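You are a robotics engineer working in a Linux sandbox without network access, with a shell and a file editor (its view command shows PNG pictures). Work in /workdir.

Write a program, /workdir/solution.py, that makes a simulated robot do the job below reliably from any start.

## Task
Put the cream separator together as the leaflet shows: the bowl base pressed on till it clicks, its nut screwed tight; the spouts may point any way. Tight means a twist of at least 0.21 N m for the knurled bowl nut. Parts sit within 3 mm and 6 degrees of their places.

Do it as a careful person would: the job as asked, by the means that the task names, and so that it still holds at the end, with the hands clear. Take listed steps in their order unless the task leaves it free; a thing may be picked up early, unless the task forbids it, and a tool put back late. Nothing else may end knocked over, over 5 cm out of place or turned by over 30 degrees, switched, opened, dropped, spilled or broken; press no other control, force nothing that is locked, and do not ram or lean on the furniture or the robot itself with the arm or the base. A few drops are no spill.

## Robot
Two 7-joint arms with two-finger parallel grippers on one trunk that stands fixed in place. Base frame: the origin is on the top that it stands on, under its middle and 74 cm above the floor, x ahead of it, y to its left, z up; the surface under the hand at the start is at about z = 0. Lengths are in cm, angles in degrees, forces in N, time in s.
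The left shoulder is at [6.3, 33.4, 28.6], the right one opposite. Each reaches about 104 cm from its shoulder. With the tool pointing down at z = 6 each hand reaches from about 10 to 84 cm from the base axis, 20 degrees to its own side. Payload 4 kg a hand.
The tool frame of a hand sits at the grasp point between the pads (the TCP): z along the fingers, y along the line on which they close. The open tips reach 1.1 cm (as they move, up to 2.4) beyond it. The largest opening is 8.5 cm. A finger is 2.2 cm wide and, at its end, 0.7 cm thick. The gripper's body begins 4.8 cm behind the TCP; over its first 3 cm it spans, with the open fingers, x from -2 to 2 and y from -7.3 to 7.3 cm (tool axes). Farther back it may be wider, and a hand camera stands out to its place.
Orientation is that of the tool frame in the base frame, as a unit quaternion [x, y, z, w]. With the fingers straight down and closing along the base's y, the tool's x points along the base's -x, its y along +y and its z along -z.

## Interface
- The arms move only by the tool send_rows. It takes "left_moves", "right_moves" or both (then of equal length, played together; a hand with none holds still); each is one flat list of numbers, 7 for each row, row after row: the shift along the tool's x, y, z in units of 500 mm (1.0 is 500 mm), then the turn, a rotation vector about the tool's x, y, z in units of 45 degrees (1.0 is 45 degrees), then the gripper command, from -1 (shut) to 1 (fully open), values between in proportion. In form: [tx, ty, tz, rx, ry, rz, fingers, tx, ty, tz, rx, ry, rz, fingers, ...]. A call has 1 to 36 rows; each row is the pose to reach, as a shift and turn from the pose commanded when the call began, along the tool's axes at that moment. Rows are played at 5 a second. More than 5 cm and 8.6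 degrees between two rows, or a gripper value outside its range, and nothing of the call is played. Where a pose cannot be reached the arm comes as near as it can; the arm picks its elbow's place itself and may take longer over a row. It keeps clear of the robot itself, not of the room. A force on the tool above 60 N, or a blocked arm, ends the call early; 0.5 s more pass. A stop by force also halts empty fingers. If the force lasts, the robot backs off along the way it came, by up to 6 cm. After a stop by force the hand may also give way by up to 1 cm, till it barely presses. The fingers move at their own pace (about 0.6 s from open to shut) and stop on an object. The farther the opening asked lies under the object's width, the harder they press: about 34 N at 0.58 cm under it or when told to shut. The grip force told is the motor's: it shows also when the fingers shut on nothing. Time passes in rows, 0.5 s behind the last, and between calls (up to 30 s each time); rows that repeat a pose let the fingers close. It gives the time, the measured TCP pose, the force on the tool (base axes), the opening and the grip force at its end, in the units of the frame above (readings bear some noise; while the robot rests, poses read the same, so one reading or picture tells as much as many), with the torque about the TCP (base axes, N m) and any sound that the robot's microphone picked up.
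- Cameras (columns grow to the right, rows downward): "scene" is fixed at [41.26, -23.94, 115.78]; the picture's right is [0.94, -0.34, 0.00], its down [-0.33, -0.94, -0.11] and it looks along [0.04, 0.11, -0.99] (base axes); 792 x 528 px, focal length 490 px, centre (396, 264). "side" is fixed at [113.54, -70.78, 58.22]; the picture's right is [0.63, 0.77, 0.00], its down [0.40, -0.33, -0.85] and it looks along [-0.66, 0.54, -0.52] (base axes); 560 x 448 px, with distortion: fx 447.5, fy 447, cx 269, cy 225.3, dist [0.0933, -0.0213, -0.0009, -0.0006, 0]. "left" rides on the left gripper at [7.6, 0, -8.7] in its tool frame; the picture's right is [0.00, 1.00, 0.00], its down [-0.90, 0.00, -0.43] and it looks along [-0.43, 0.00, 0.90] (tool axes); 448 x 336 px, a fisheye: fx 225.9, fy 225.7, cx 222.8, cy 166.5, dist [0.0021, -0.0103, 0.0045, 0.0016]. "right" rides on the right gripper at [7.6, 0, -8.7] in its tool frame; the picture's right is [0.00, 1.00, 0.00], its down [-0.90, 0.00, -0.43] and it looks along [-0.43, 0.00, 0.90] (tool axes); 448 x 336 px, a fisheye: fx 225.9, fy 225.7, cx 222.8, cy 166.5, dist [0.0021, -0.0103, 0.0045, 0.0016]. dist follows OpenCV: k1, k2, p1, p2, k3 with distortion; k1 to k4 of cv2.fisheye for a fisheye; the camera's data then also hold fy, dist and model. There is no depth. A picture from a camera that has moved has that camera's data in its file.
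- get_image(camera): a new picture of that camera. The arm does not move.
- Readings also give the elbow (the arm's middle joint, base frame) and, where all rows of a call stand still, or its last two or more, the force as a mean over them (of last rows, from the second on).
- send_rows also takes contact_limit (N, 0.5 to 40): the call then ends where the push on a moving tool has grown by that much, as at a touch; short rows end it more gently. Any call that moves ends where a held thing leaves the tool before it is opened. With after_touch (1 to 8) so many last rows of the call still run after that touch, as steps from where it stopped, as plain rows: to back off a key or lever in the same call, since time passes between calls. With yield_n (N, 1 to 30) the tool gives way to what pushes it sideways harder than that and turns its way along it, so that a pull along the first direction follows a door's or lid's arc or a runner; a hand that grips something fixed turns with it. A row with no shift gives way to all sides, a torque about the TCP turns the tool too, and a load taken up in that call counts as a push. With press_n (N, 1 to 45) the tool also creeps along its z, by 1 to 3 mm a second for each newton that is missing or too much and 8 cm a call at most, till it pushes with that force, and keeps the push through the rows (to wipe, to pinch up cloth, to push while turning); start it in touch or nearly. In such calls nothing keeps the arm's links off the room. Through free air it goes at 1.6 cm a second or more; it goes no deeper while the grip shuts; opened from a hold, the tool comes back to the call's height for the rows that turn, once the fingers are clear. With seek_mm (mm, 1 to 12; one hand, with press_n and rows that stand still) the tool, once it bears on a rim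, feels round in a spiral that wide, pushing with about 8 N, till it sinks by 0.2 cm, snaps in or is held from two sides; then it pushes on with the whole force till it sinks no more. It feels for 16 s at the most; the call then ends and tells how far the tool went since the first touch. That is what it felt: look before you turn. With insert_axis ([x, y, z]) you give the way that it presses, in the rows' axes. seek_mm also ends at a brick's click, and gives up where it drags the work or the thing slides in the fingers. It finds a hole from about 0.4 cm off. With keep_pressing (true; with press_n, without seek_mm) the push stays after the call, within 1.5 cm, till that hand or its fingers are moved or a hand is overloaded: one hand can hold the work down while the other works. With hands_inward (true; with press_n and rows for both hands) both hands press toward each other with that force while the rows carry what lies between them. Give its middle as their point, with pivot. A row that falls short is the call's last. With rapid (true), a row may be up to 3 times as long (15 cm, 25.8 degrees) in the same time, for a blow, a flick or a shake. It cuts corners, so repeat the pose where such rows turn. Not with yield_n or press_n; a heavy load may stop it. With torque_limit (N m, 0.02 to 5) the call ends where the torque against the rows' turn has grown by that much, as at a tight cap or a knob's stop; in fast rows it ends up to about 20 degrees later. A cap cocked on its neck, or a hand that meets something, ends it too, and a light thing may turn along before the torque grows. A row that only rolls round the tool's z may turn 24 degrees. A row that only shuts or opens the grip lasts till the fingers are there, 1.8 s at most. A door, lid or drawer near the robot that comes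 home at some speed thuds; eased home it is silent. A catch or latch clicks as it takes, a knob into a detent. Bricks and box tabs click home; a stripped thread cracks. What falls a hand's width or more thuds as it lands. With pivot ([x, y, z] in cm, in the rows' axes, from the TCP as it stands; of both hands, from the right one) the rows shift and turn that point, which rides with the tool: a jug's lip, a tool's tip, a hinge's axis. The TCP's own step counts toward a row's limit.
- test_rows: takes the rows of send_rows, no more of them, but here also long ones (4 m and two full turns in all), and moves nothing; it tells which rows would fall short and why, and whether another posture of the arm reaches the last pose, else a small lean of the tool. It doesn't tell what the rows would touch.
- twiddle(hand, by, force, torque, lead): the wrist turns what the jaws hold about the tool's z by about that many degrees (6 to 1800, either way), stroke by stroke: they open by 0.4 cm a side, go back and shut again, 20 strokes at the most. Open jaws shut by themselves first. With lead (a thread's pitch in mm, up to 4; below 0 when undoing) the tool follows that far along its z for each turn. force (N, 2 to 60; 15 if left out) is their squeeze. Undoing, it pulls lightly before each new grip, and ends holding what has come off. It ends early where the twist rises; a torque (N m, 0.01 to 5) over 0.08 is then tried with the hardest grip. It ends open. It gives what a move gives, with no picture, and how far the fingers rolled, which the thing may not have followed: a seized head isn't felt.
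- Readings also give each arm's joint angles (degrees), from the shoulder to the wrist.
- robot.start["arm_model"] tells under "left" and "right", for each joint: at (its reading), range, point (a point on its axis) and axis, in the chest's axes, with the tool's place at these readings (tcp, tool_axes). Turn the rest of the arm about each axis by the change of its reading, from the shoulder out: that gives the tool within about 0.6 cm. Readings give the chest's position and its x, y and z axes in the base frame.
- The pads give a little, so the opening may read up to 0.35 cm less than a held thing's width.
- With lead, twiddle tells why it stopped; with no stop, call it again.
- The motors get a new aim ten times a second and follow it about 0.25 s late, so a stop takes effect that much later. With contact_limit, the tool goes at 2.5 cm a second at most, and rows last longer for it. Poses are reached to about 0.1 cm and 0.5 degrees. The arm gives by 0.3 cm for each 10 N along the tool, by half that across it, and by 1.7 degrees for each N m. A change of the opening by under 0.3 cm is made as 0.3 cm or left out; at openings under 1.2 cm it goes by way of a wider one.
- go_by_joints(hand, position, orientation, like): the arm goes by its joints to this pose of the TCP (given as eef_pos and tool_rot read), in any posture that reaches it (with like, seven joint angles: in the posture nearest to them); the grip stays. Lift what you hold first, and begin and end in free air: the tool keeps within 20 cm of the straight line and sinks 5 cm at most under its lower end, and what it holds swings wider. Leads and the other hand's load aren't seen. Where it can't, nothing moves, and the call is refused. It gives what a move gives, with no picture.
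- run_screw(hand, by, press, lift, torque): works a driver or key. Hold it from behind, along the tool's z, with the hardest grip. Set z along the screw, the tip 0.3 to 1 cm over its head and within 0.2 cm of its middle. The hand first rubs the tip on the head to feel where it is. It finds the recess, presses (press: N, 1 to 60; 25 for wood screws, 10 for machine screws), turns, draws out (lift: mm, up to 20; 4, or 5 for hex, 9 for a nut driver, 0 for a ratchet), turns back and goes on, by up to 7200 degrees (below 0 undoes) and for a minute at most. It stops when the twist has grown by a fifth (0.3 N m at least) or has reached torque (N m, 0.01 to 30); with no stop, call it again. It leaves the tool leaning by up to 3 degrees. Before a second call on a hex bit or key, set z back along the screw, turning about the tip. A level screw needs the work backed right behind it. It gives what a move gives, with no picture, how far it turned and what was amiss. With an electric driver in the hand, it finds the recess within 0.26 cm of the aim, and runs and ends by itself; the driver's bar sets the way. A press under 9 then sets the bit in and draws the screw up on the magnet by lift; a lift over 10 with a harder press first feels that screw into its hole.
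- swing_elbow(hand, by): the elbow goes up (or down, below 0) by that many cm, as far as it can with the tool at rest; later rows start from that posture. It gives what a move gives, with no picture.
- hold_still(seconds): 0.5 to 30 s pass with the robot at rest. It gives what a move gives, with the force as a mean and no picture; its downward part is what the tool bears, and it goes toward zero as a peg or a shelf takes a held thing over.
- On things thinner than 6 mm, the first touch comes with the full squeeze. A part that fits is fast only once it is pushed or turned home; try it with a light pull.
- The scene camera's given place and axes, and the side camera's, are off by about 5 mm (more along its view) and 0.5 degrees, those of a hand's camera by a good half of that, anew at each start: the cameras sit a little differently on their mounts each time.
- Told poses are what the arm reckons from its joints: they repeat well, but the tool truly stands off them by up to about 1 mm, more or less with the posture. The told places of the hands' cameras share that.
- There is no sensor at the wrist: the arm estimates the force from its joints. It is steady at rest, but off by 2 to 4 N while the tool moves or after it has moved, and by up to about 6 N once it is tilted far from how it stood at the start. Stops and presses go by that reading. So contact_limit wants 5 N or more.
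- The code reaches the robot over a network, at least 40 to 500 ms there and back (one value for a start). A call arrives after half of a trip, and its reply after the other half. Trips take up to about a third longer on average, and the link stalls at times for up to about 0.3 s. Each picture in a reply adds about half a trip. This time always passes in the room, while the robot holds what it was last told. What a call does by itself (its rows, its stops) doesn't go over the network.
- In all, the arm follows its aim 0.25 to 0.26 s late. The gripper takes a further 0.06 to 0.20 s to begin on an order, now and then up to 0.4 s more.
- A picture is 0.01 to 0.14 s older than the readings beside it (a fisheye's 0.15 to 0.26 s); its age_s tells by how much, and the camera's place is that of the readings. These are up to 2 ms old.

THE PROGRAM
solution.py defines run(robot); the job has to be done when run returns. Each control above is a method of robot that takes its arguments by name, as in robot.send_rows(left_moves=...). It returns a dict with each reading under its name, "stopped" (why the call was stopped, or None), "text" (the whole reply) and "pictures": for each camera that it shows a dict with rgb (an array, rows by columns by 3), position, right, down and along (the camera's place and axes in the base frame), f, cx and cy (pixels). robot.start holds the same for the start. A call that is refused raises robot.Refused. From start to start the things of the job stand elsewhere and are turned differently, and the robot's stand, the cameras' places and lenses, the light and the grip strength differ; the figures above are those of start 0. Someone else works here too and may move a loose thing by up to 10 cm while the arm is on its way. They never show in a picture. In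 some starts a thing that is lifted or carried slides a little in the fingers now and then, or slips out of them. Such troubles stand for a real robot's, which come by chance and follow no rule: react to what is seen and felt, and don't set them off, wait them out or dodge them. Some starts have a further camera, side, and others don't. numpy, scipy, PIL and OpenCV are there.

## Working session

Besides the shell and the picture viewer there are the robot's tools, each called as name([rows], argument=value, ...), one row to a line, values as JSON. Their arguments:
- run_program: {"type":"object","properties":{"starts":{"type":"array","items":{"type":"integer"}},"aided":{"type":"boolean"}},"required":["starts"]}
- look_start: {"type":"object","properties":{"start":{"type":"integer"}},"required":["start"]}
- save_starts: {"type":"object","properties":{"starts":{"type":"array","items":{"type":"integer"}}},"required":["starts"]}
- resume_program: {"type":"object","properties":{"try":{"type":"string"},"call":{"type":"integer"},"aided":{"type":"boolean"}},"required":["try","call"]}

Start 0 reads:
time_s: 0.0
left_eef_pos: [53.85, -7.14, 28.74]
left_tool_rot: [0.0, 1.0, 0.0, 0.0]
left_force: [0.0, 0.0, 0.0]
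left_wrist_torque: [0.0, 0.0, 0.0]
left_finger_gap: 8.53
left_gripper_force: 0.1
left_joint angles: [40.1, 47.7, 0.8, 37.1, -0.6, 95.2, 140.4]
left_elbow: [30.21, 13.41, 56.91]
right_eef_pos: [47.44, -57.69, 30.68]
right_tool_rot: [-0.001, 1.0, 0.0, 0.001]
right_force: [0.0, 0.0, 0.0]
right_wrist_torque: [0.0, 0.0, 0.0]
right_finger_gap: 8.53
right_gripper_force: 0.0
right_joint angles: [-9.5, 26.0, 34.6, 76.6, -14.6, 81.7, -136.5]
right_elbow: [24.39, -36.71, 66.29]
chest position: [-0.01, 0.01, 28.57]
chest axes: [[1.0, 0.0, 0.0], [0.0, 1.0, 0.0], [0.0, 0.0, 1.0]]
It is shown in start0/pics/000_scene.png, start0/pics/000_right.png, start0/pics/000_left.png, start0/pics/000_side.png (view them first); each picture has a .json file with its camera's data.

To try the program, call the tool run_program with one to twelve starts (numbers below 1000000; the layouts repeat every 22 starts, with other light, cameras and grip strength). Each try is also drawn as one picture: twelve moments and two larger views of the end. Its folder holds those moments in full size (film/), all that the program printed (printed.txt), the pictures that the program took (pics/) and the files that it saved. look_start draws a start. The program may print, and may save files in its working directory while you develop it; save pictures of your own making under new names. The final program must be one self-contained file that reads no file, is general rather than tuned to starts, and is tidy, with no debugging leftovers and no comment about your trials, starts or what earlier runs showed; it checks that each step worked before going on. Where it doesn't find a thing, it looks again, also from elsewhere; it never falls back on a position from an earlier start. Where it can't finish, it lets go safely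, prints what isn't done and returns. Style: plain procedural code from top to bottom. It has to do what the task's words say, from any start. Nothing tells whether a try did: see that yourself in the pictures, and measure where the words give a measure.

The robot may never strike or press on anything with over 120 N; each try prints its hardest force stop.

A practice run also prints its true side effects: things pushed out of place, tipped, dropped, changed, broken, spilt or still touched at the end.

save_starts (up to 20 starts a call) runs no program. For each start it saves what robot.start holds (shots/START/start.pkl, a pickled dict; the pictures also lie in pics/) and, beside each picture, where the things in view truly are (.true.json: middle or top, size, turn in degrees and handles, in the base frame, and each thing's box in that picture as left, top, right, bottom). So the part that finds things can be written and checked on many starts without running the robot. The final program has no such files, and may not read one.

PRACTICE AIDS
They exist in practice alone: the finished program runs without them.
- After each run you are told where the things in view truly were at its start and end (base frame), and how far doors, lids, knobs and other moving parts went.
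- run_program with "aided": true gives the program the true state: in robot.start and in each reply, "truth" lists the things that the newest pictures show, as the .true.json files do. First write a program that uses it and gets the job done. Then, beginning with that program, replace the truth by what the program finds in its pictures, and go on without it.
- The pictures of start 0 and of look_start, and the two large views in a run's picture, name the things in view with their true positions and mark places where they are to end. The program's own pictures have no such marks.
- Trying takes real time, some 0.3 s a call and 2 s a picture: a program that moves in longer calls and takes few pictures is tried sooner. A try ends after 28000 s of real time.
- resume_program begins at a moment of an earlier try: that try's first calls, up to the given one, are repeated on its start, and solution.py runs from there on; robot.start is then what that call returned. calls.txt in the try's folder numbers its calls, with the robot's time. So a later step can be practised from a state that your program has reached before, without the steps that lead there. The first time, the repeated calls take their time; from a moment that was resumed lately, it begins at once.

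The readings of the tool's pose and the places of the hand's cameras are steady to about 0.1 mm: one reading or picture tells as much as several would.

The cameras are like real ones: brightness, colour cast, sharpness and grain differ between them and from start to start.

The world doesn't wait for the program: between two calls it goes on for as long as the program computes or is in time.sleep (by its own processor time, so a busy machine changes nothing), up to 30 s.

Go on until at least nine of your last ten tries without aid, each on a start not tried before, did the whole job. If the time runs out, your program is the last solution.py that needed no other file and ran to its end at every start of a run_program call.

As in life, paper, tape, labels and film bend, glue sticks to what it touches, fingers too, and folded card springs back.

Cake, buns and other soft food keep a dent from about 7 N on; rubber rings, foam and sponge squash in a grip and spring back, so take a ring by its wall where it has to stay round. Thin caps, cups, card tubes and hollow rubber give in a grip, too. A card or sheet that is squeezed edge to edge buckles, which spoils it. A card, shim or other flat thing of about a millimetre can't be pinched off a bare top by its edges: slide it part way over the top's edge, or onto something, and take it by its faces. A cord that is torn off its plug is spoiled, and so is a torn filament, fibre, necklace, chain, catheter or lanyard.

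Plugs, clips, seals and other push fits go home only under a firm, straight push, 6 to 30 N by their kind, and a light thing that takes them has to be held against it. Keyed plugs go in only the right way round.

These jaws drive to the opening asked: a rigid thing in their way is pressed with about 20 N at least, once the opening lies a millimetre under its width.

```bash
cd /workdir; ls -laR . | head -50; for f in start0/pics/*.json; do echo $f; cat $f; echo; done; nproc; free -g; python3 -V; pip list 2>/dev/null
```

```text
.:
total 16
drwxr-xr-x  4 agent agent 4096 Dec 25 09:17 .
drwxr-xr-x 22 root  root  4096 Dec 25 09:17 ..
drwxr-xr-x  2 agent agent 4096 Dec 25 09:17 pics
drwxr-xr-x  3 agent agent 4096 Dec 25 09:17 start0

./pics:
total 8
drwxr-xr-x 2 agent agent 4096 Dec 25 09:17 .
drwxr-xr-x 4 agent agent 4096 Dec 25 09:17 ..

./start0:
total 12
drwxr-xr-x 3 agent agent 4096 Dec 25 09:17 .
drwxr-xr-x 4 agent agent 4096 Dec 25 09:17 ..
drwxr-xr-x 2 agent agent 4096 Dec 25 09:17 pics

./start0/pics:
total 1684
drwxr-xr-x 2 agent agent   4096 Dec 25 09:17 .
drwxr-xr-x 3 agent agent   4096 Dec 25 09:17 ..
-rw-r--r-- 1 agent agent    269 Jan  1  1970 000_left.json
-rw-r--r-- 1 agent agent 282168 Jan  1  1970 000_left.png
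-rw-r--r-- 1 agent agent    268 Jan  1  1970 000_right.json
-rw-r--r-- 1 agent agent 260135 Jan  1  1970 000_right.png
-rw-r--r-- 1 agent agent    197 Jan  1  1970 000_scene.json
-rw-r--r-- 1 agent agent 724841 Jan  1  1970 000_scene.png
-rw-r--r-- 1 agent agent    273 Jan  1  1970 000_side.json
-rw-r--r-- 1 agent agent 428976 Jan  1  1970 000_side.png
start0/pics/000_left.json
{"position": [46.3, -7.17, 37.45], "right": [0.0019, 1.0, -0.0011], "down": [0.9026, -0.0012, 0.4304], "along": [0.4304, -0.0018, -0.9026], "f": 225.9, "cx": 222.8, "cy": 166.5, "fy": 225.7, "dist": [0.0021, -0.0103, 0.0045, 0.0016], "model": "fisheye", "age_s": 0.224}
start0/pics/000_right.json
{"position": [39.79, -57.63, 39.39], "right": [0.0002, 1.0, -0.0017], "down": [0.902, 0.0006, 0.4319], "along": [0.4319, -0.0017, -0.902], "f": 225.9, "cx": 222.8, "cy": 166.5, "fy": 225.7, "dist": [0.0021, -0.0103, 0.0045, 0.0016], "model": "fisheye", "age_s": 0.231}
start0/pics/000_scene.json
{"position": [41.26, -23.94, 115.78], "right": [0.9415, -0.3369, 0.0], "down": [-0.3348, -0.9355, -0.1132], "along": [0.0381, 0.1066, -0.9936], "f": 489.9, "cx": 396.0, "cy": 264.0, "age_s": 0.041}
start0/pics/000_side.json
{"position": [113.54, -70.78, 58.22], "right": [0.6321, 0.7749, 0.0], "down": [0.402, -0.328, -0.8549], "along": [-0.6624, 0.5404, -0.5188], "f": 447.5, "cx": 269.0, "cy": 225.3, "fy": 447.0, "dist": [0.0933, -0.0213, -0.0009, -0.0006, 0], "model": "radial", "age_s": 0.05}
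2
               total        used        free      shared  buff/cache   available
Mem:               3           0           3           0           0           3
Swap:              0           0           0
Python 3.13.15
```

View /workdir/start0/pics/000_scene.png

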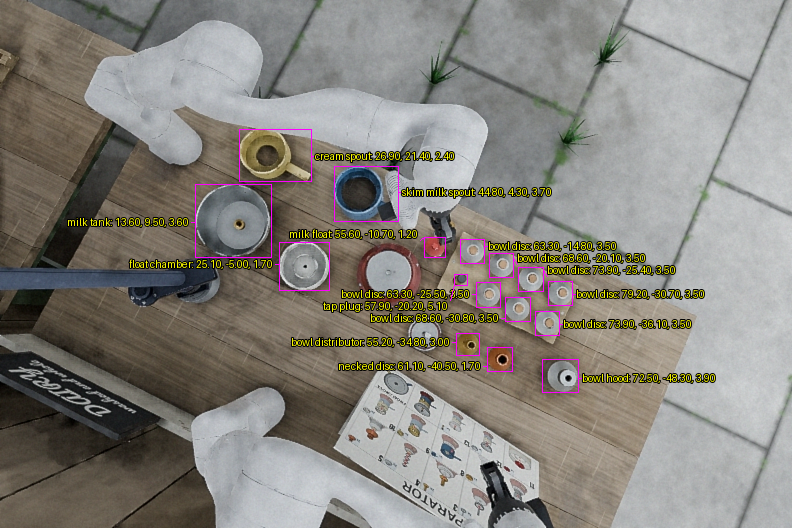

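View /workdir/start0/pics/000_side.png

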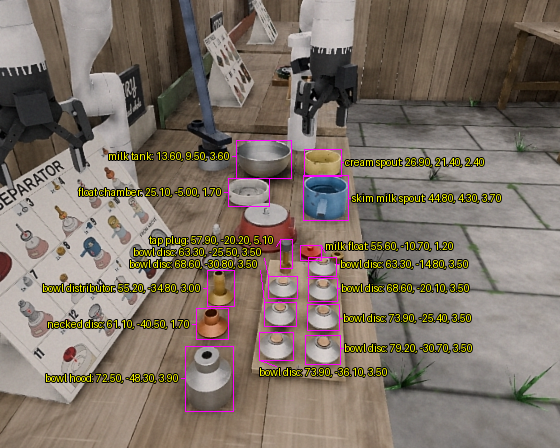

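View /workdir/start0/pics/000_left.png

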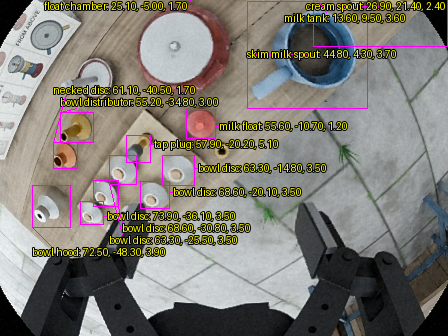

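View /workdir/start0/pics/000_right.png

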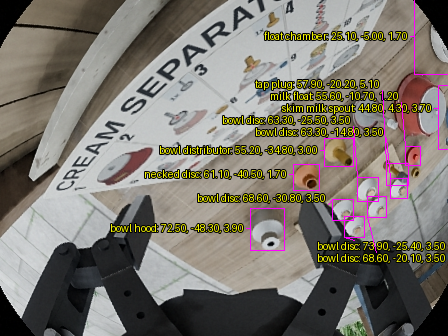

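save_starts(starts=[0,1,2,3,4,5,6,7,8,9,10,11,12,13,14,15,16,17,18,19])

```text
shots/0: start.pkl, pics/000_scene.true.json, pics/000_right.true.json, pics/000_left.true.json, pics/000_side.true.json
shots/1: start.pkl, pics/000_scene.true.json, pics/000_right.true.json, pics/000_left.true.json, pics/000_side.true.json
shots/2: start.pkl, pics/000_scene.true.json, pics/000_right.true.json, pics/000_left.true.json, pics/000_side.true.json
shots/3: start.pkl, pics/000_scene.true.json, pics/000_right.true.json, pics/000_left.true.json, pics/000_side.true.json
shots/4: start.pkl, pics/000_scene.true.json, pics/000_right.true.json, pics/000_left.true.json, pics/000_side.true.json
shots/5: start.pkl, pics/000_scene.true.json, pics/000_right.true.json, pics/000_left.true.json, pics/000_side.true.json
shots/6: start.pkl, pics/000_scene.true.json, pics/000_right.true.json, pics/000_left.true.json, pics/000_side.true.json
shots/7: start.pkl, pics/000_scene.true.json, pics/000_right.true.json, pics/000_left.true.json, pics/000_side.true.json
shots/8: start.pkl, pics/000_scene.true.json, pics/000_right.true.json, pics/000_left.true.json, pics/000_side.true.json
shots/9: start.pkl, pics/000_scene.true.json, pics/000_right.true.json, pics/000_left.true.json, pics/000_side.true.json
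shots/10: start.pkl, pics/000_scene.true.json, pics/000_right.true.json, pics/000_left.true.json, pics/000_side.true.json
shots/11: start.pkl, pics/000_scene.true.json, pics/000_right.true.json, pics/000_left.true.json, pics/000_side.true.json
shots/12: start.pkl, pics/000_scene.true.json, pics/000_right.true.json, pics/000_left.true.json, pics/000_side.true.json
shots/13: start.pkl, pics/000_scene.true.json, pics/000_right.true.json, pics/000_left.true.json, pics/000_side.true.json
shots/14: start.pkl, pics/000_scene.true.json, pics/000_right.true.json, pics/000_left.true.json, pics/000_side.true.json
shots/15: start.pkl, pics/000_scene.true.json, pics/000_right.true.json, pics/000_left.true.json, pics/000_side.true.json
shots/16: start.pkl, pics/000_scene.true.json, pics/000_right.true.json, pics/000_left.true.json, pics/000_side.true.json
shots/17: start.pkl, pics/000_scene.true.json, pics/000_right.true.json, pics/000_left.true.json, pics/000_side.true.json
shots/18: start.pkl, pics/000_scene.true.json, pics/000_right.true.json, pics/000_left.true.json, pics/000_side.true.json
shots/19: start.pkl, pics/000_scene.true.json, pics/000_right.true.json, pics/000_left.true.json, pics/000_side.true.json
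```

save_starts(starts=[20,21,22,23,24,25,26,27,28,29,30,31,32,33,34,35,36,37,38,39])

```text
shots/20: start.pkl, pics/000_scene.true.json, pics/000_right.true.json, pics/000_left.true.json, pics/000_side.true.json
shots/21: start.pkl, pics/000_scene.true.json, pics/000_right.true.json, pics/000_left.true.json, pics/000_side.true.json
shots/22: start.pkl, pics/000_scene.true.json, pics/000_right.true.json, pics/000_left.true.json, pics/000_side.true.json
shots/23: start.pkl, pics/000_scene.true.json, pics/000_right.true.json, pics/000_left.true.json, pics/000_side.true.json
shots/24: start.pkl, pics/000_scene.true.json, pics/000_right.true.json, pics/000_left.true.json, pics/000_side.true.json
shots/25: start.pkl, pics/000_scene.true.json, pics/000_right.true.json, pics/000_left.true.json, pics/000_side.true.json
shots/26: start.pkl, pics/000_scene.true.json, pics/000_right.true.json, pics/000_left.true.json, pics/000_side.true.json
shots/27: start.pkl, pics/000_scene.true.json, pics/000_right.true.json, pics/000_left.true.json, pics/000_side.true.json
shots/28: start.pkl, pics/000_scene.true.json, pics/000_right.true.json, pics/000_left.true.json, pics/000_side.true.json
shots/29: start.pkl, pics/000_scene.true.json, pics/000_right.true.json, pics/000_left.true.json, pics/000_side.true.json
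shots/30: start.pkl, pics/000_scene.true.json, pics/000_right.true.json, pics/000_left.true.json, pics/000_side.true.json
shots/31: start.pkl, pics/000_scene.true.json, pics/000_right.true.json, pics/000_left.true.json, pics/000_side.true.json
shots/32: start.pkl, pics/000_scene.true.json, pics/000_right.true.json, pics/000_left.true.json, pics/000_side.true.json
shots/33: start.pkl, pics/000_scene.true.json, pics/000_right.true.json, pics/000_left.true.json, pics/000_side.true.json
shots/34: start.pkl, pics/000_scene.true.json, pics/000_right.true.json, pics/000_left.true.json, pics/000_side.true.json
shots/35: start.pkl, pics/000_scene.true.json, pics/000_right.true.json, pics/000_left.true.json, pics/000_side.true.json
shots/36: start.pkl, pics/000_scene.true.json, pics/000_right.true.json, pics/000_left.true.json, pics/000_side.true.json
shots/37: start.pkl, pics/000_scene.true.json, pics/000_right.true.json, pics/000_left.true.json, pics/000_side.true.json
shots/38: start.pkl, pics/000_scene.true.json, pics/000_right.true.json, pics/000_left.true.json, pics/000_side.true.json
shots/39: start.pkl, pics/000_scene.true.json, pics/000_right.true.json, pics/000_left.true.json, pics/000_side.true.json
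```

```bash
cd /workdir; ls shots/0 shots/0/pics; cat shots/0/pics/000_scene.true.json; echo; python3 -c "
import pickle
s=pickle.load(open('shots/0/start.pkl','rb'))
for k,v in s.items():
    if k=='pictures':
        for c,p in v.items(): print(c,{a:(b if a!='rgb' else b.shape) for a,b in p.items()})
    else: print(k,v)
"; python3 -c "
import cv2,scipy,numpy,PIL;print(cv2.__version__,scipy.__version__,numpy.__version__,PIL.__version__)"; python3 -c "import matplotlib"; python3 -c "import numba"; python3 -c "import torch"; which gcc g++ cc
```

```text
shots/0:
pics
start.pkl

shots/0/pics:
000_left.json
000_left.png
000_left.true.json
000_right.json
000_right.png
000_right.true.json
000_scene.json
000_scene.png
000_scene.true.json
000_side.json
000_side.png
000_side.true.json
{"time_s": 0.0, "things": [{"name": "bowl distributor", "centre": [55.2, -34.8, 3.0], "size": [5.2, 4.9, 6.0], "yaw": 139.0, "tilt": 0, "foot_top_z": [0.0, 6.0], "box": [456, 333, 479, 355]}, {"name": "bowl disc", "centre": [79.2, -30.7, 3.5], "size": [5.6, 5.6, 1.9], "yaw": 135.0, "tilt": 0, "foot_top_z": [2.6, 4.5], "box": [548, 281, 572, 305]}, {"name": "bowl disc", "centre": [73.9, -25.4, 3.5], "size": [5.6, 5.6, 1.9], "yaw": 135.0, "tilt": 0, "foot_top_z": [2.6, 4.5], "box": [518, 267, 543, 291]}, {"name": "bowl disc", "centre": [68.6, -20.1, 3.5], "size": [5.6, 5.6, 1.9], "yaw": 135.0, "tilt": 0, "foot_top_z": [2.6, 4.5], "box": [489, 253, 513, 277]}, {"name": "bowl disc", "centre": [63.3, -14.8, 3.5], "size": [5.6, 5.6, 1.9], "yaw": 135.0, "tilt": 0, "foot_top_z": [2.6, 4.5], "box": [460, 239, 484, 263]}, {"name": "bowl disc", "centre": [73.9, -36.1, 3.5], "size": [5.6, 5.6, 1.9], "yaw": 135.0, "tilt": 0, "foot_top_z": [2.6, 4.5], "box": [535, 311, 559, 335]}, {"name": "bowl disc", "centre":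 [68.6, -30.8, 3.5], "size": [5.6, 5.6, 1.9], "yaw": 135.0, "tilt": 0, "foot_top_z": [2.6, 4.5], "box": [505, 297, 530, 321]}, {"name": "bowl disc", "centre": [63.3, -25.5, 3.5], "size": [5.6, 5.6, 1.9], "yaw": 135.0, "tilt": 0, "foot_top_z": [2.6, 4.5], "box": [476, 282, 500, 307]}, {"name": "necked disc", "centre": [61.1, -40.5, 1.7], "size": [5.6, 5.6, 3.4], "yaw": 148.0, "tilt": 0, "foot_top_z": [0.0, 3.4], "box": [487, 347, 512, 371]}, {"name": "bowl hood", "centre": [72.5, -48.3, 3.9], "size": [6.8, 6.6, 7.8], "yaw": 142.0, "tilt": 0, "foot_top_z": [0.0, 7.8], "box": [542, 359, 578, 392]}, {"name": "skim milk spout", "centre": [44.8, 4.3, 3.7], "size": [17.5, 11.0, 7.4], "yaw": -51.0, "tilt": 0, "foot_top_z": [0.0, 7.4], "box": [334, 166, 398, 221]}, {"name": "cream spout", "centre": [26.9, 21.4, 2.4], "size": [17.5, 11.0, 4.8], "yaw": -48.0, "tilt": 0, "foot_top_z": [0.0, 4.8], "box": [239, 129, 311, 181]}, {"name": "float chamber", "centre": [25.1, -5.0, 1.7], "size": [11.2, 11.0, 3.4], "yaw": 129.0, "tilt": 0, "foot_top_z": [0.0, 3.4], "box": [279, 242, 329, 290]}, {"name": "milk float", "centre": [55.6, -10.7, 1.2], "size": [4.8, 4.8, 2.3], "yaw": 139.0, "tilt": 0, "foot_top_z": [0.0, 2.3], "box": [424, 237, 445, 257]}, {"name": "milk tank", "centre": [13.6, 9.5, 3.6], "size": [16.5, 16.5, 7.1], "yaw": 146.0, "tilt": 0, "foot_top_z": [0.0, 7.1], "box": [195, 184, 271, 257]}, {"name": "tap plug", "centre": [57.9, -20.2, 5.1], "size": [2.2, 2.2, 7.3], "yaw": 135.0, "tilt": 0, "foot_top_z": [1.4, 8.7], "box": [454, 274, 467, 285]}]}
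stopped None
text time_s: 0.0
left_eef_pos: [53.85, -7.14, 28.74]
left_tool_rot: [0.0, 1.0, 0.0, 0.0]
left_force: [0.0, 0.0, 0.0]
left_wrist_torque: [0.0, 0.0, 0.0]
left_finger_gap: 8.53
left_gripper_force: 0.1
left_joint angles: [40.1, 47.7, 0.8, 37.1, -0.6, 95.2, 140.4]
left_elbow: [30.21, 13.41, 56.91]
right_eef_pos: [47.44, -57.69, 30.68]
right_tool_rot: [-0.001, 1.0, 0.0, 0.001]
right_force: [0.0, 0.0, 0.0]
right_wrist_torque: [0.0, 0.0, 0.0]
right_finger_gap: 8.53
right_gripper_force: 0.0
right_joint angles: [-9.5, 26.0, 34.6, 76.6, -14.6, 81.7, -136.5]
right_elbow: [24.39, -36.71, 66.29]
chest position: [-0.01, 0.01, 28.57]
chest axes: [[1.0, 0.0, 0.0], [0.0, 1.0, 0.0], [0.0, 0.0, 1.0]]
time_s 0.0
left_eef_pos [53.85, -7.14, 28.74]
left_tool_rot [0.0, 1.0, 0.0, 0.0]
left_force [0.0, 0.0, 0.0]
left_wrist_torque [0.0, 0.0, 0.0]
left_finger_gap 8.53
left_gripper_force 0.1
left_joint angles [40.1, 47.7, 0.8, 37.1, -0.6, 95.2, 140.4]
left_elbow [30.21, 13.41, 56.91]
right_eef_pos [47.44, -57.69, 30.68]
right_tool_rot [-0.001, 1.0, 0.0, 0.001]
right_force [0.0, 0.0, 0.0]
right_wrist_torque [0.0, 0.0, 0.0]
right_finger_gap 8.53
right_gripper_force 0.0
right_joint angles [-9.5, 26.0, 34.6, 76.6, -14.6, 81.7, -136.5]
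right_elbow [24.39, -36.71, 66.29]
chest position [-0.01, 0.01, 28.57]
chest axes [[1.0, 0.0, 0.0], [0.0, 1.0, 0.0], [0.0, 0.0, 1.0]]
scene {'position': array([ 41.26, -23.94, 115.78]), 'right': array([ 0.9415, -0.3369,  0.    ]), 'down': array([-0.3348, -0.9355, -0.1132]), 'along': array([ 0.0381,  0.1066, -0.9936]), 'f': 489.9, 'cx': 396.0, 'cy': 264.0, 'age_s': 0.041, 'rgb': (528, 792, 3)}
right {'position': array([ 39.79, -57.63,  39.39]), 'right': array([ 2.0e-04,  1.0e+00, -1.7e-03]), 'down': array([9.020e-01, 6.000e-04, 4.319e-01]), 'along': array([ 0.4319, -0.0017, -0.902 ]), 'f': 225.9, 'cx': 222.8, 'cy': 166.5, 'fy': 225.7, 'dist': array([ 0.0021, -0.0103,  0.0045,  0.0016]), 'model': 'fisheye', 'age_s': 0.231, 'rgb': (336, 448, 3)}
left {'position': array([46.3 , -7.17, 37.45]), 'right': array([ 0.0019,  1.    , -0.0011]), 'down': array([ 0.9026, -0.0012,  0.4304]), 'along': array([ 0.4304, -0.0018, -0.9026]), 'f': 225.9, 'cx': 222.8, 'cy': 166.5, 'fy': 225.7, 'dist': array([ 0.0021, -0.0103,  0.0045,  0.0016]), 'model': 'fisheye', 'age_s': 0.224, 'rgb': (336, 448, 3)}
side {'position': array([113.54, -70.78,  58.22]), 'right': array([0.6321, 0.7749, 0.    ]), 'down': array([ 0.402 , -0.328 , -0.8549]), 'along': array([-0.6624,  0.5404, -0.5188]), 'f': 447.5, 'cx': 269.0, 'cy': 225.3, 'fy': 447.0, 'dist': array([ 0.0933, -0.0213, -0.0009, -0.0006,  0.    ]), 'model': 'radial', 'age_s': 0.05, 'rgb': (448, 560, 3)}
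arm_model {'left': {'at': [40.11, 47.72, 0.83, 37.11, -0.63, 95.18, 140.41], 'range': [[-175.0, 175.0], [-126.0, 126.0], [-175.0, 175.0], [2.0, 145.0], [-175.0, 175.0], [-117.0, 117.0], [-175.0, 175.0]], 'point': [[6.0, 33.0, -12.83], [6.35, 33.41, 0.0], [18.66, 23.87, 14.16], [30.16, 13.35, 28.3], [45.75, -0.37, 30.17], [53.87, -7.11, 31.13], [53.85, -7.13, 14.38]], 'axis': [[0.0, 0.0, -1.0], [0.6442, 0.7648, 0.0], [0.5659, -0.4767, 0.6727], [0.6367, 0.771, 0.0107], [0.7673, -0.6349, 0.0901], [0.6375, 0.7704, -0.0003], [-0.0003, -0.0001, -1.0]], 'slides': [False, False, False, False, False, False, False], 'tcp': [53.84, -7.13, 0.18], 'tool_axes': [[-1.0, 0.0003, 0.0003], [0.0003, 1.0, -0.0001], [-0.0003, -0.0001, -1.0]]}, 'right': {'at': [-9.54, 25.97, 34.61, 76.58, -14.57, 81.75, -136.46], 'range': [[-175.0, 175.0], [-126.0, 126.0], [-175.0, 175.0], [2.0, 145.0], [-175.0, 175.0], [-117.0, 117.0], [-175.0, 175.0]], 'point': [[6.0, -33.0, -12.83], [5.91, -33.53, 0.0], [14.89, -35.69, 18.92], [24.38, -36.75, 37.67], [39.77, -50.48, 34.55], [47.39, -57.68, 33.05], [47.42, -57.68, 16.31]], 'axis': [[0.0, 0.0, 1.0], [0.1657, 0.9862, 0.0], [-0.4319, 0.0726, -0.899], [0.64, 0.727, -0.2487], [-0.7184, 0.681, 0.142], [0.688, 0.7257, 0.0004], [-0.0014, 0.0008, 1.0]], 'slides': [False, False, False, False, False, False, False], 'tcp': [47.44, -57.69, 2.1], 'tool_axes': [[-1.0, -0.0013, -0.0014], [-0.0013, 1.0, -0.0008], [0.0014, -0.0008, -1.0]]}}
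4.12.0 1.16.1 2.3.5 12.3.0Traceback (most recent call last):
  File "<string>", line 1, in <module>
    import matplotlib
ModuleNotFoundError: No module named 'matplotlib'
Traceback (most recent call last):
  File "<string>", line 1, in <module>
    import numba
ModuleNotFoundError: No module named 'numba'
Traceback (most recent call last):
  File "<string>", line 1, in <module>
    import torch
ModuleNotFoundError: No module named 'torch'
which: no gcc in (/usr/local/sbin:/usr/local/bin:/usr/sbin:/usr/bin:/sbin:/bin)
which: no g++ in (/usr/local/sbin:/usr/local/bin:/usr/sbin:/usr/bin:/sbin:/bin)
which: no cc in (/usr/local/sbin:/usr/local/bin:/usr/sbin:/usr/bin:/sbin:/bin)
```

```bash
cd /workdir; mkdir -p tmp; cat > tmp/m.py <<'E'
import cv2,numpy as np
for k in range(4):
    ims=[]
    for s in range(6*k,6*k+6):
        im=cv2.imread(f'shots/{s}/pics/000_scene.png')
        cv2.putText(im,str(s),(10,40),0,1.3,(0,0,255),3)
        ims.append(im)
    cv2.imwrite(f'tmp/m{k}.png',np.vstack([np.hstack(ims[i:i+2]) for i in (0,2,4)]))
E
python3 tmp/m.py
```

```text
(no output)
```

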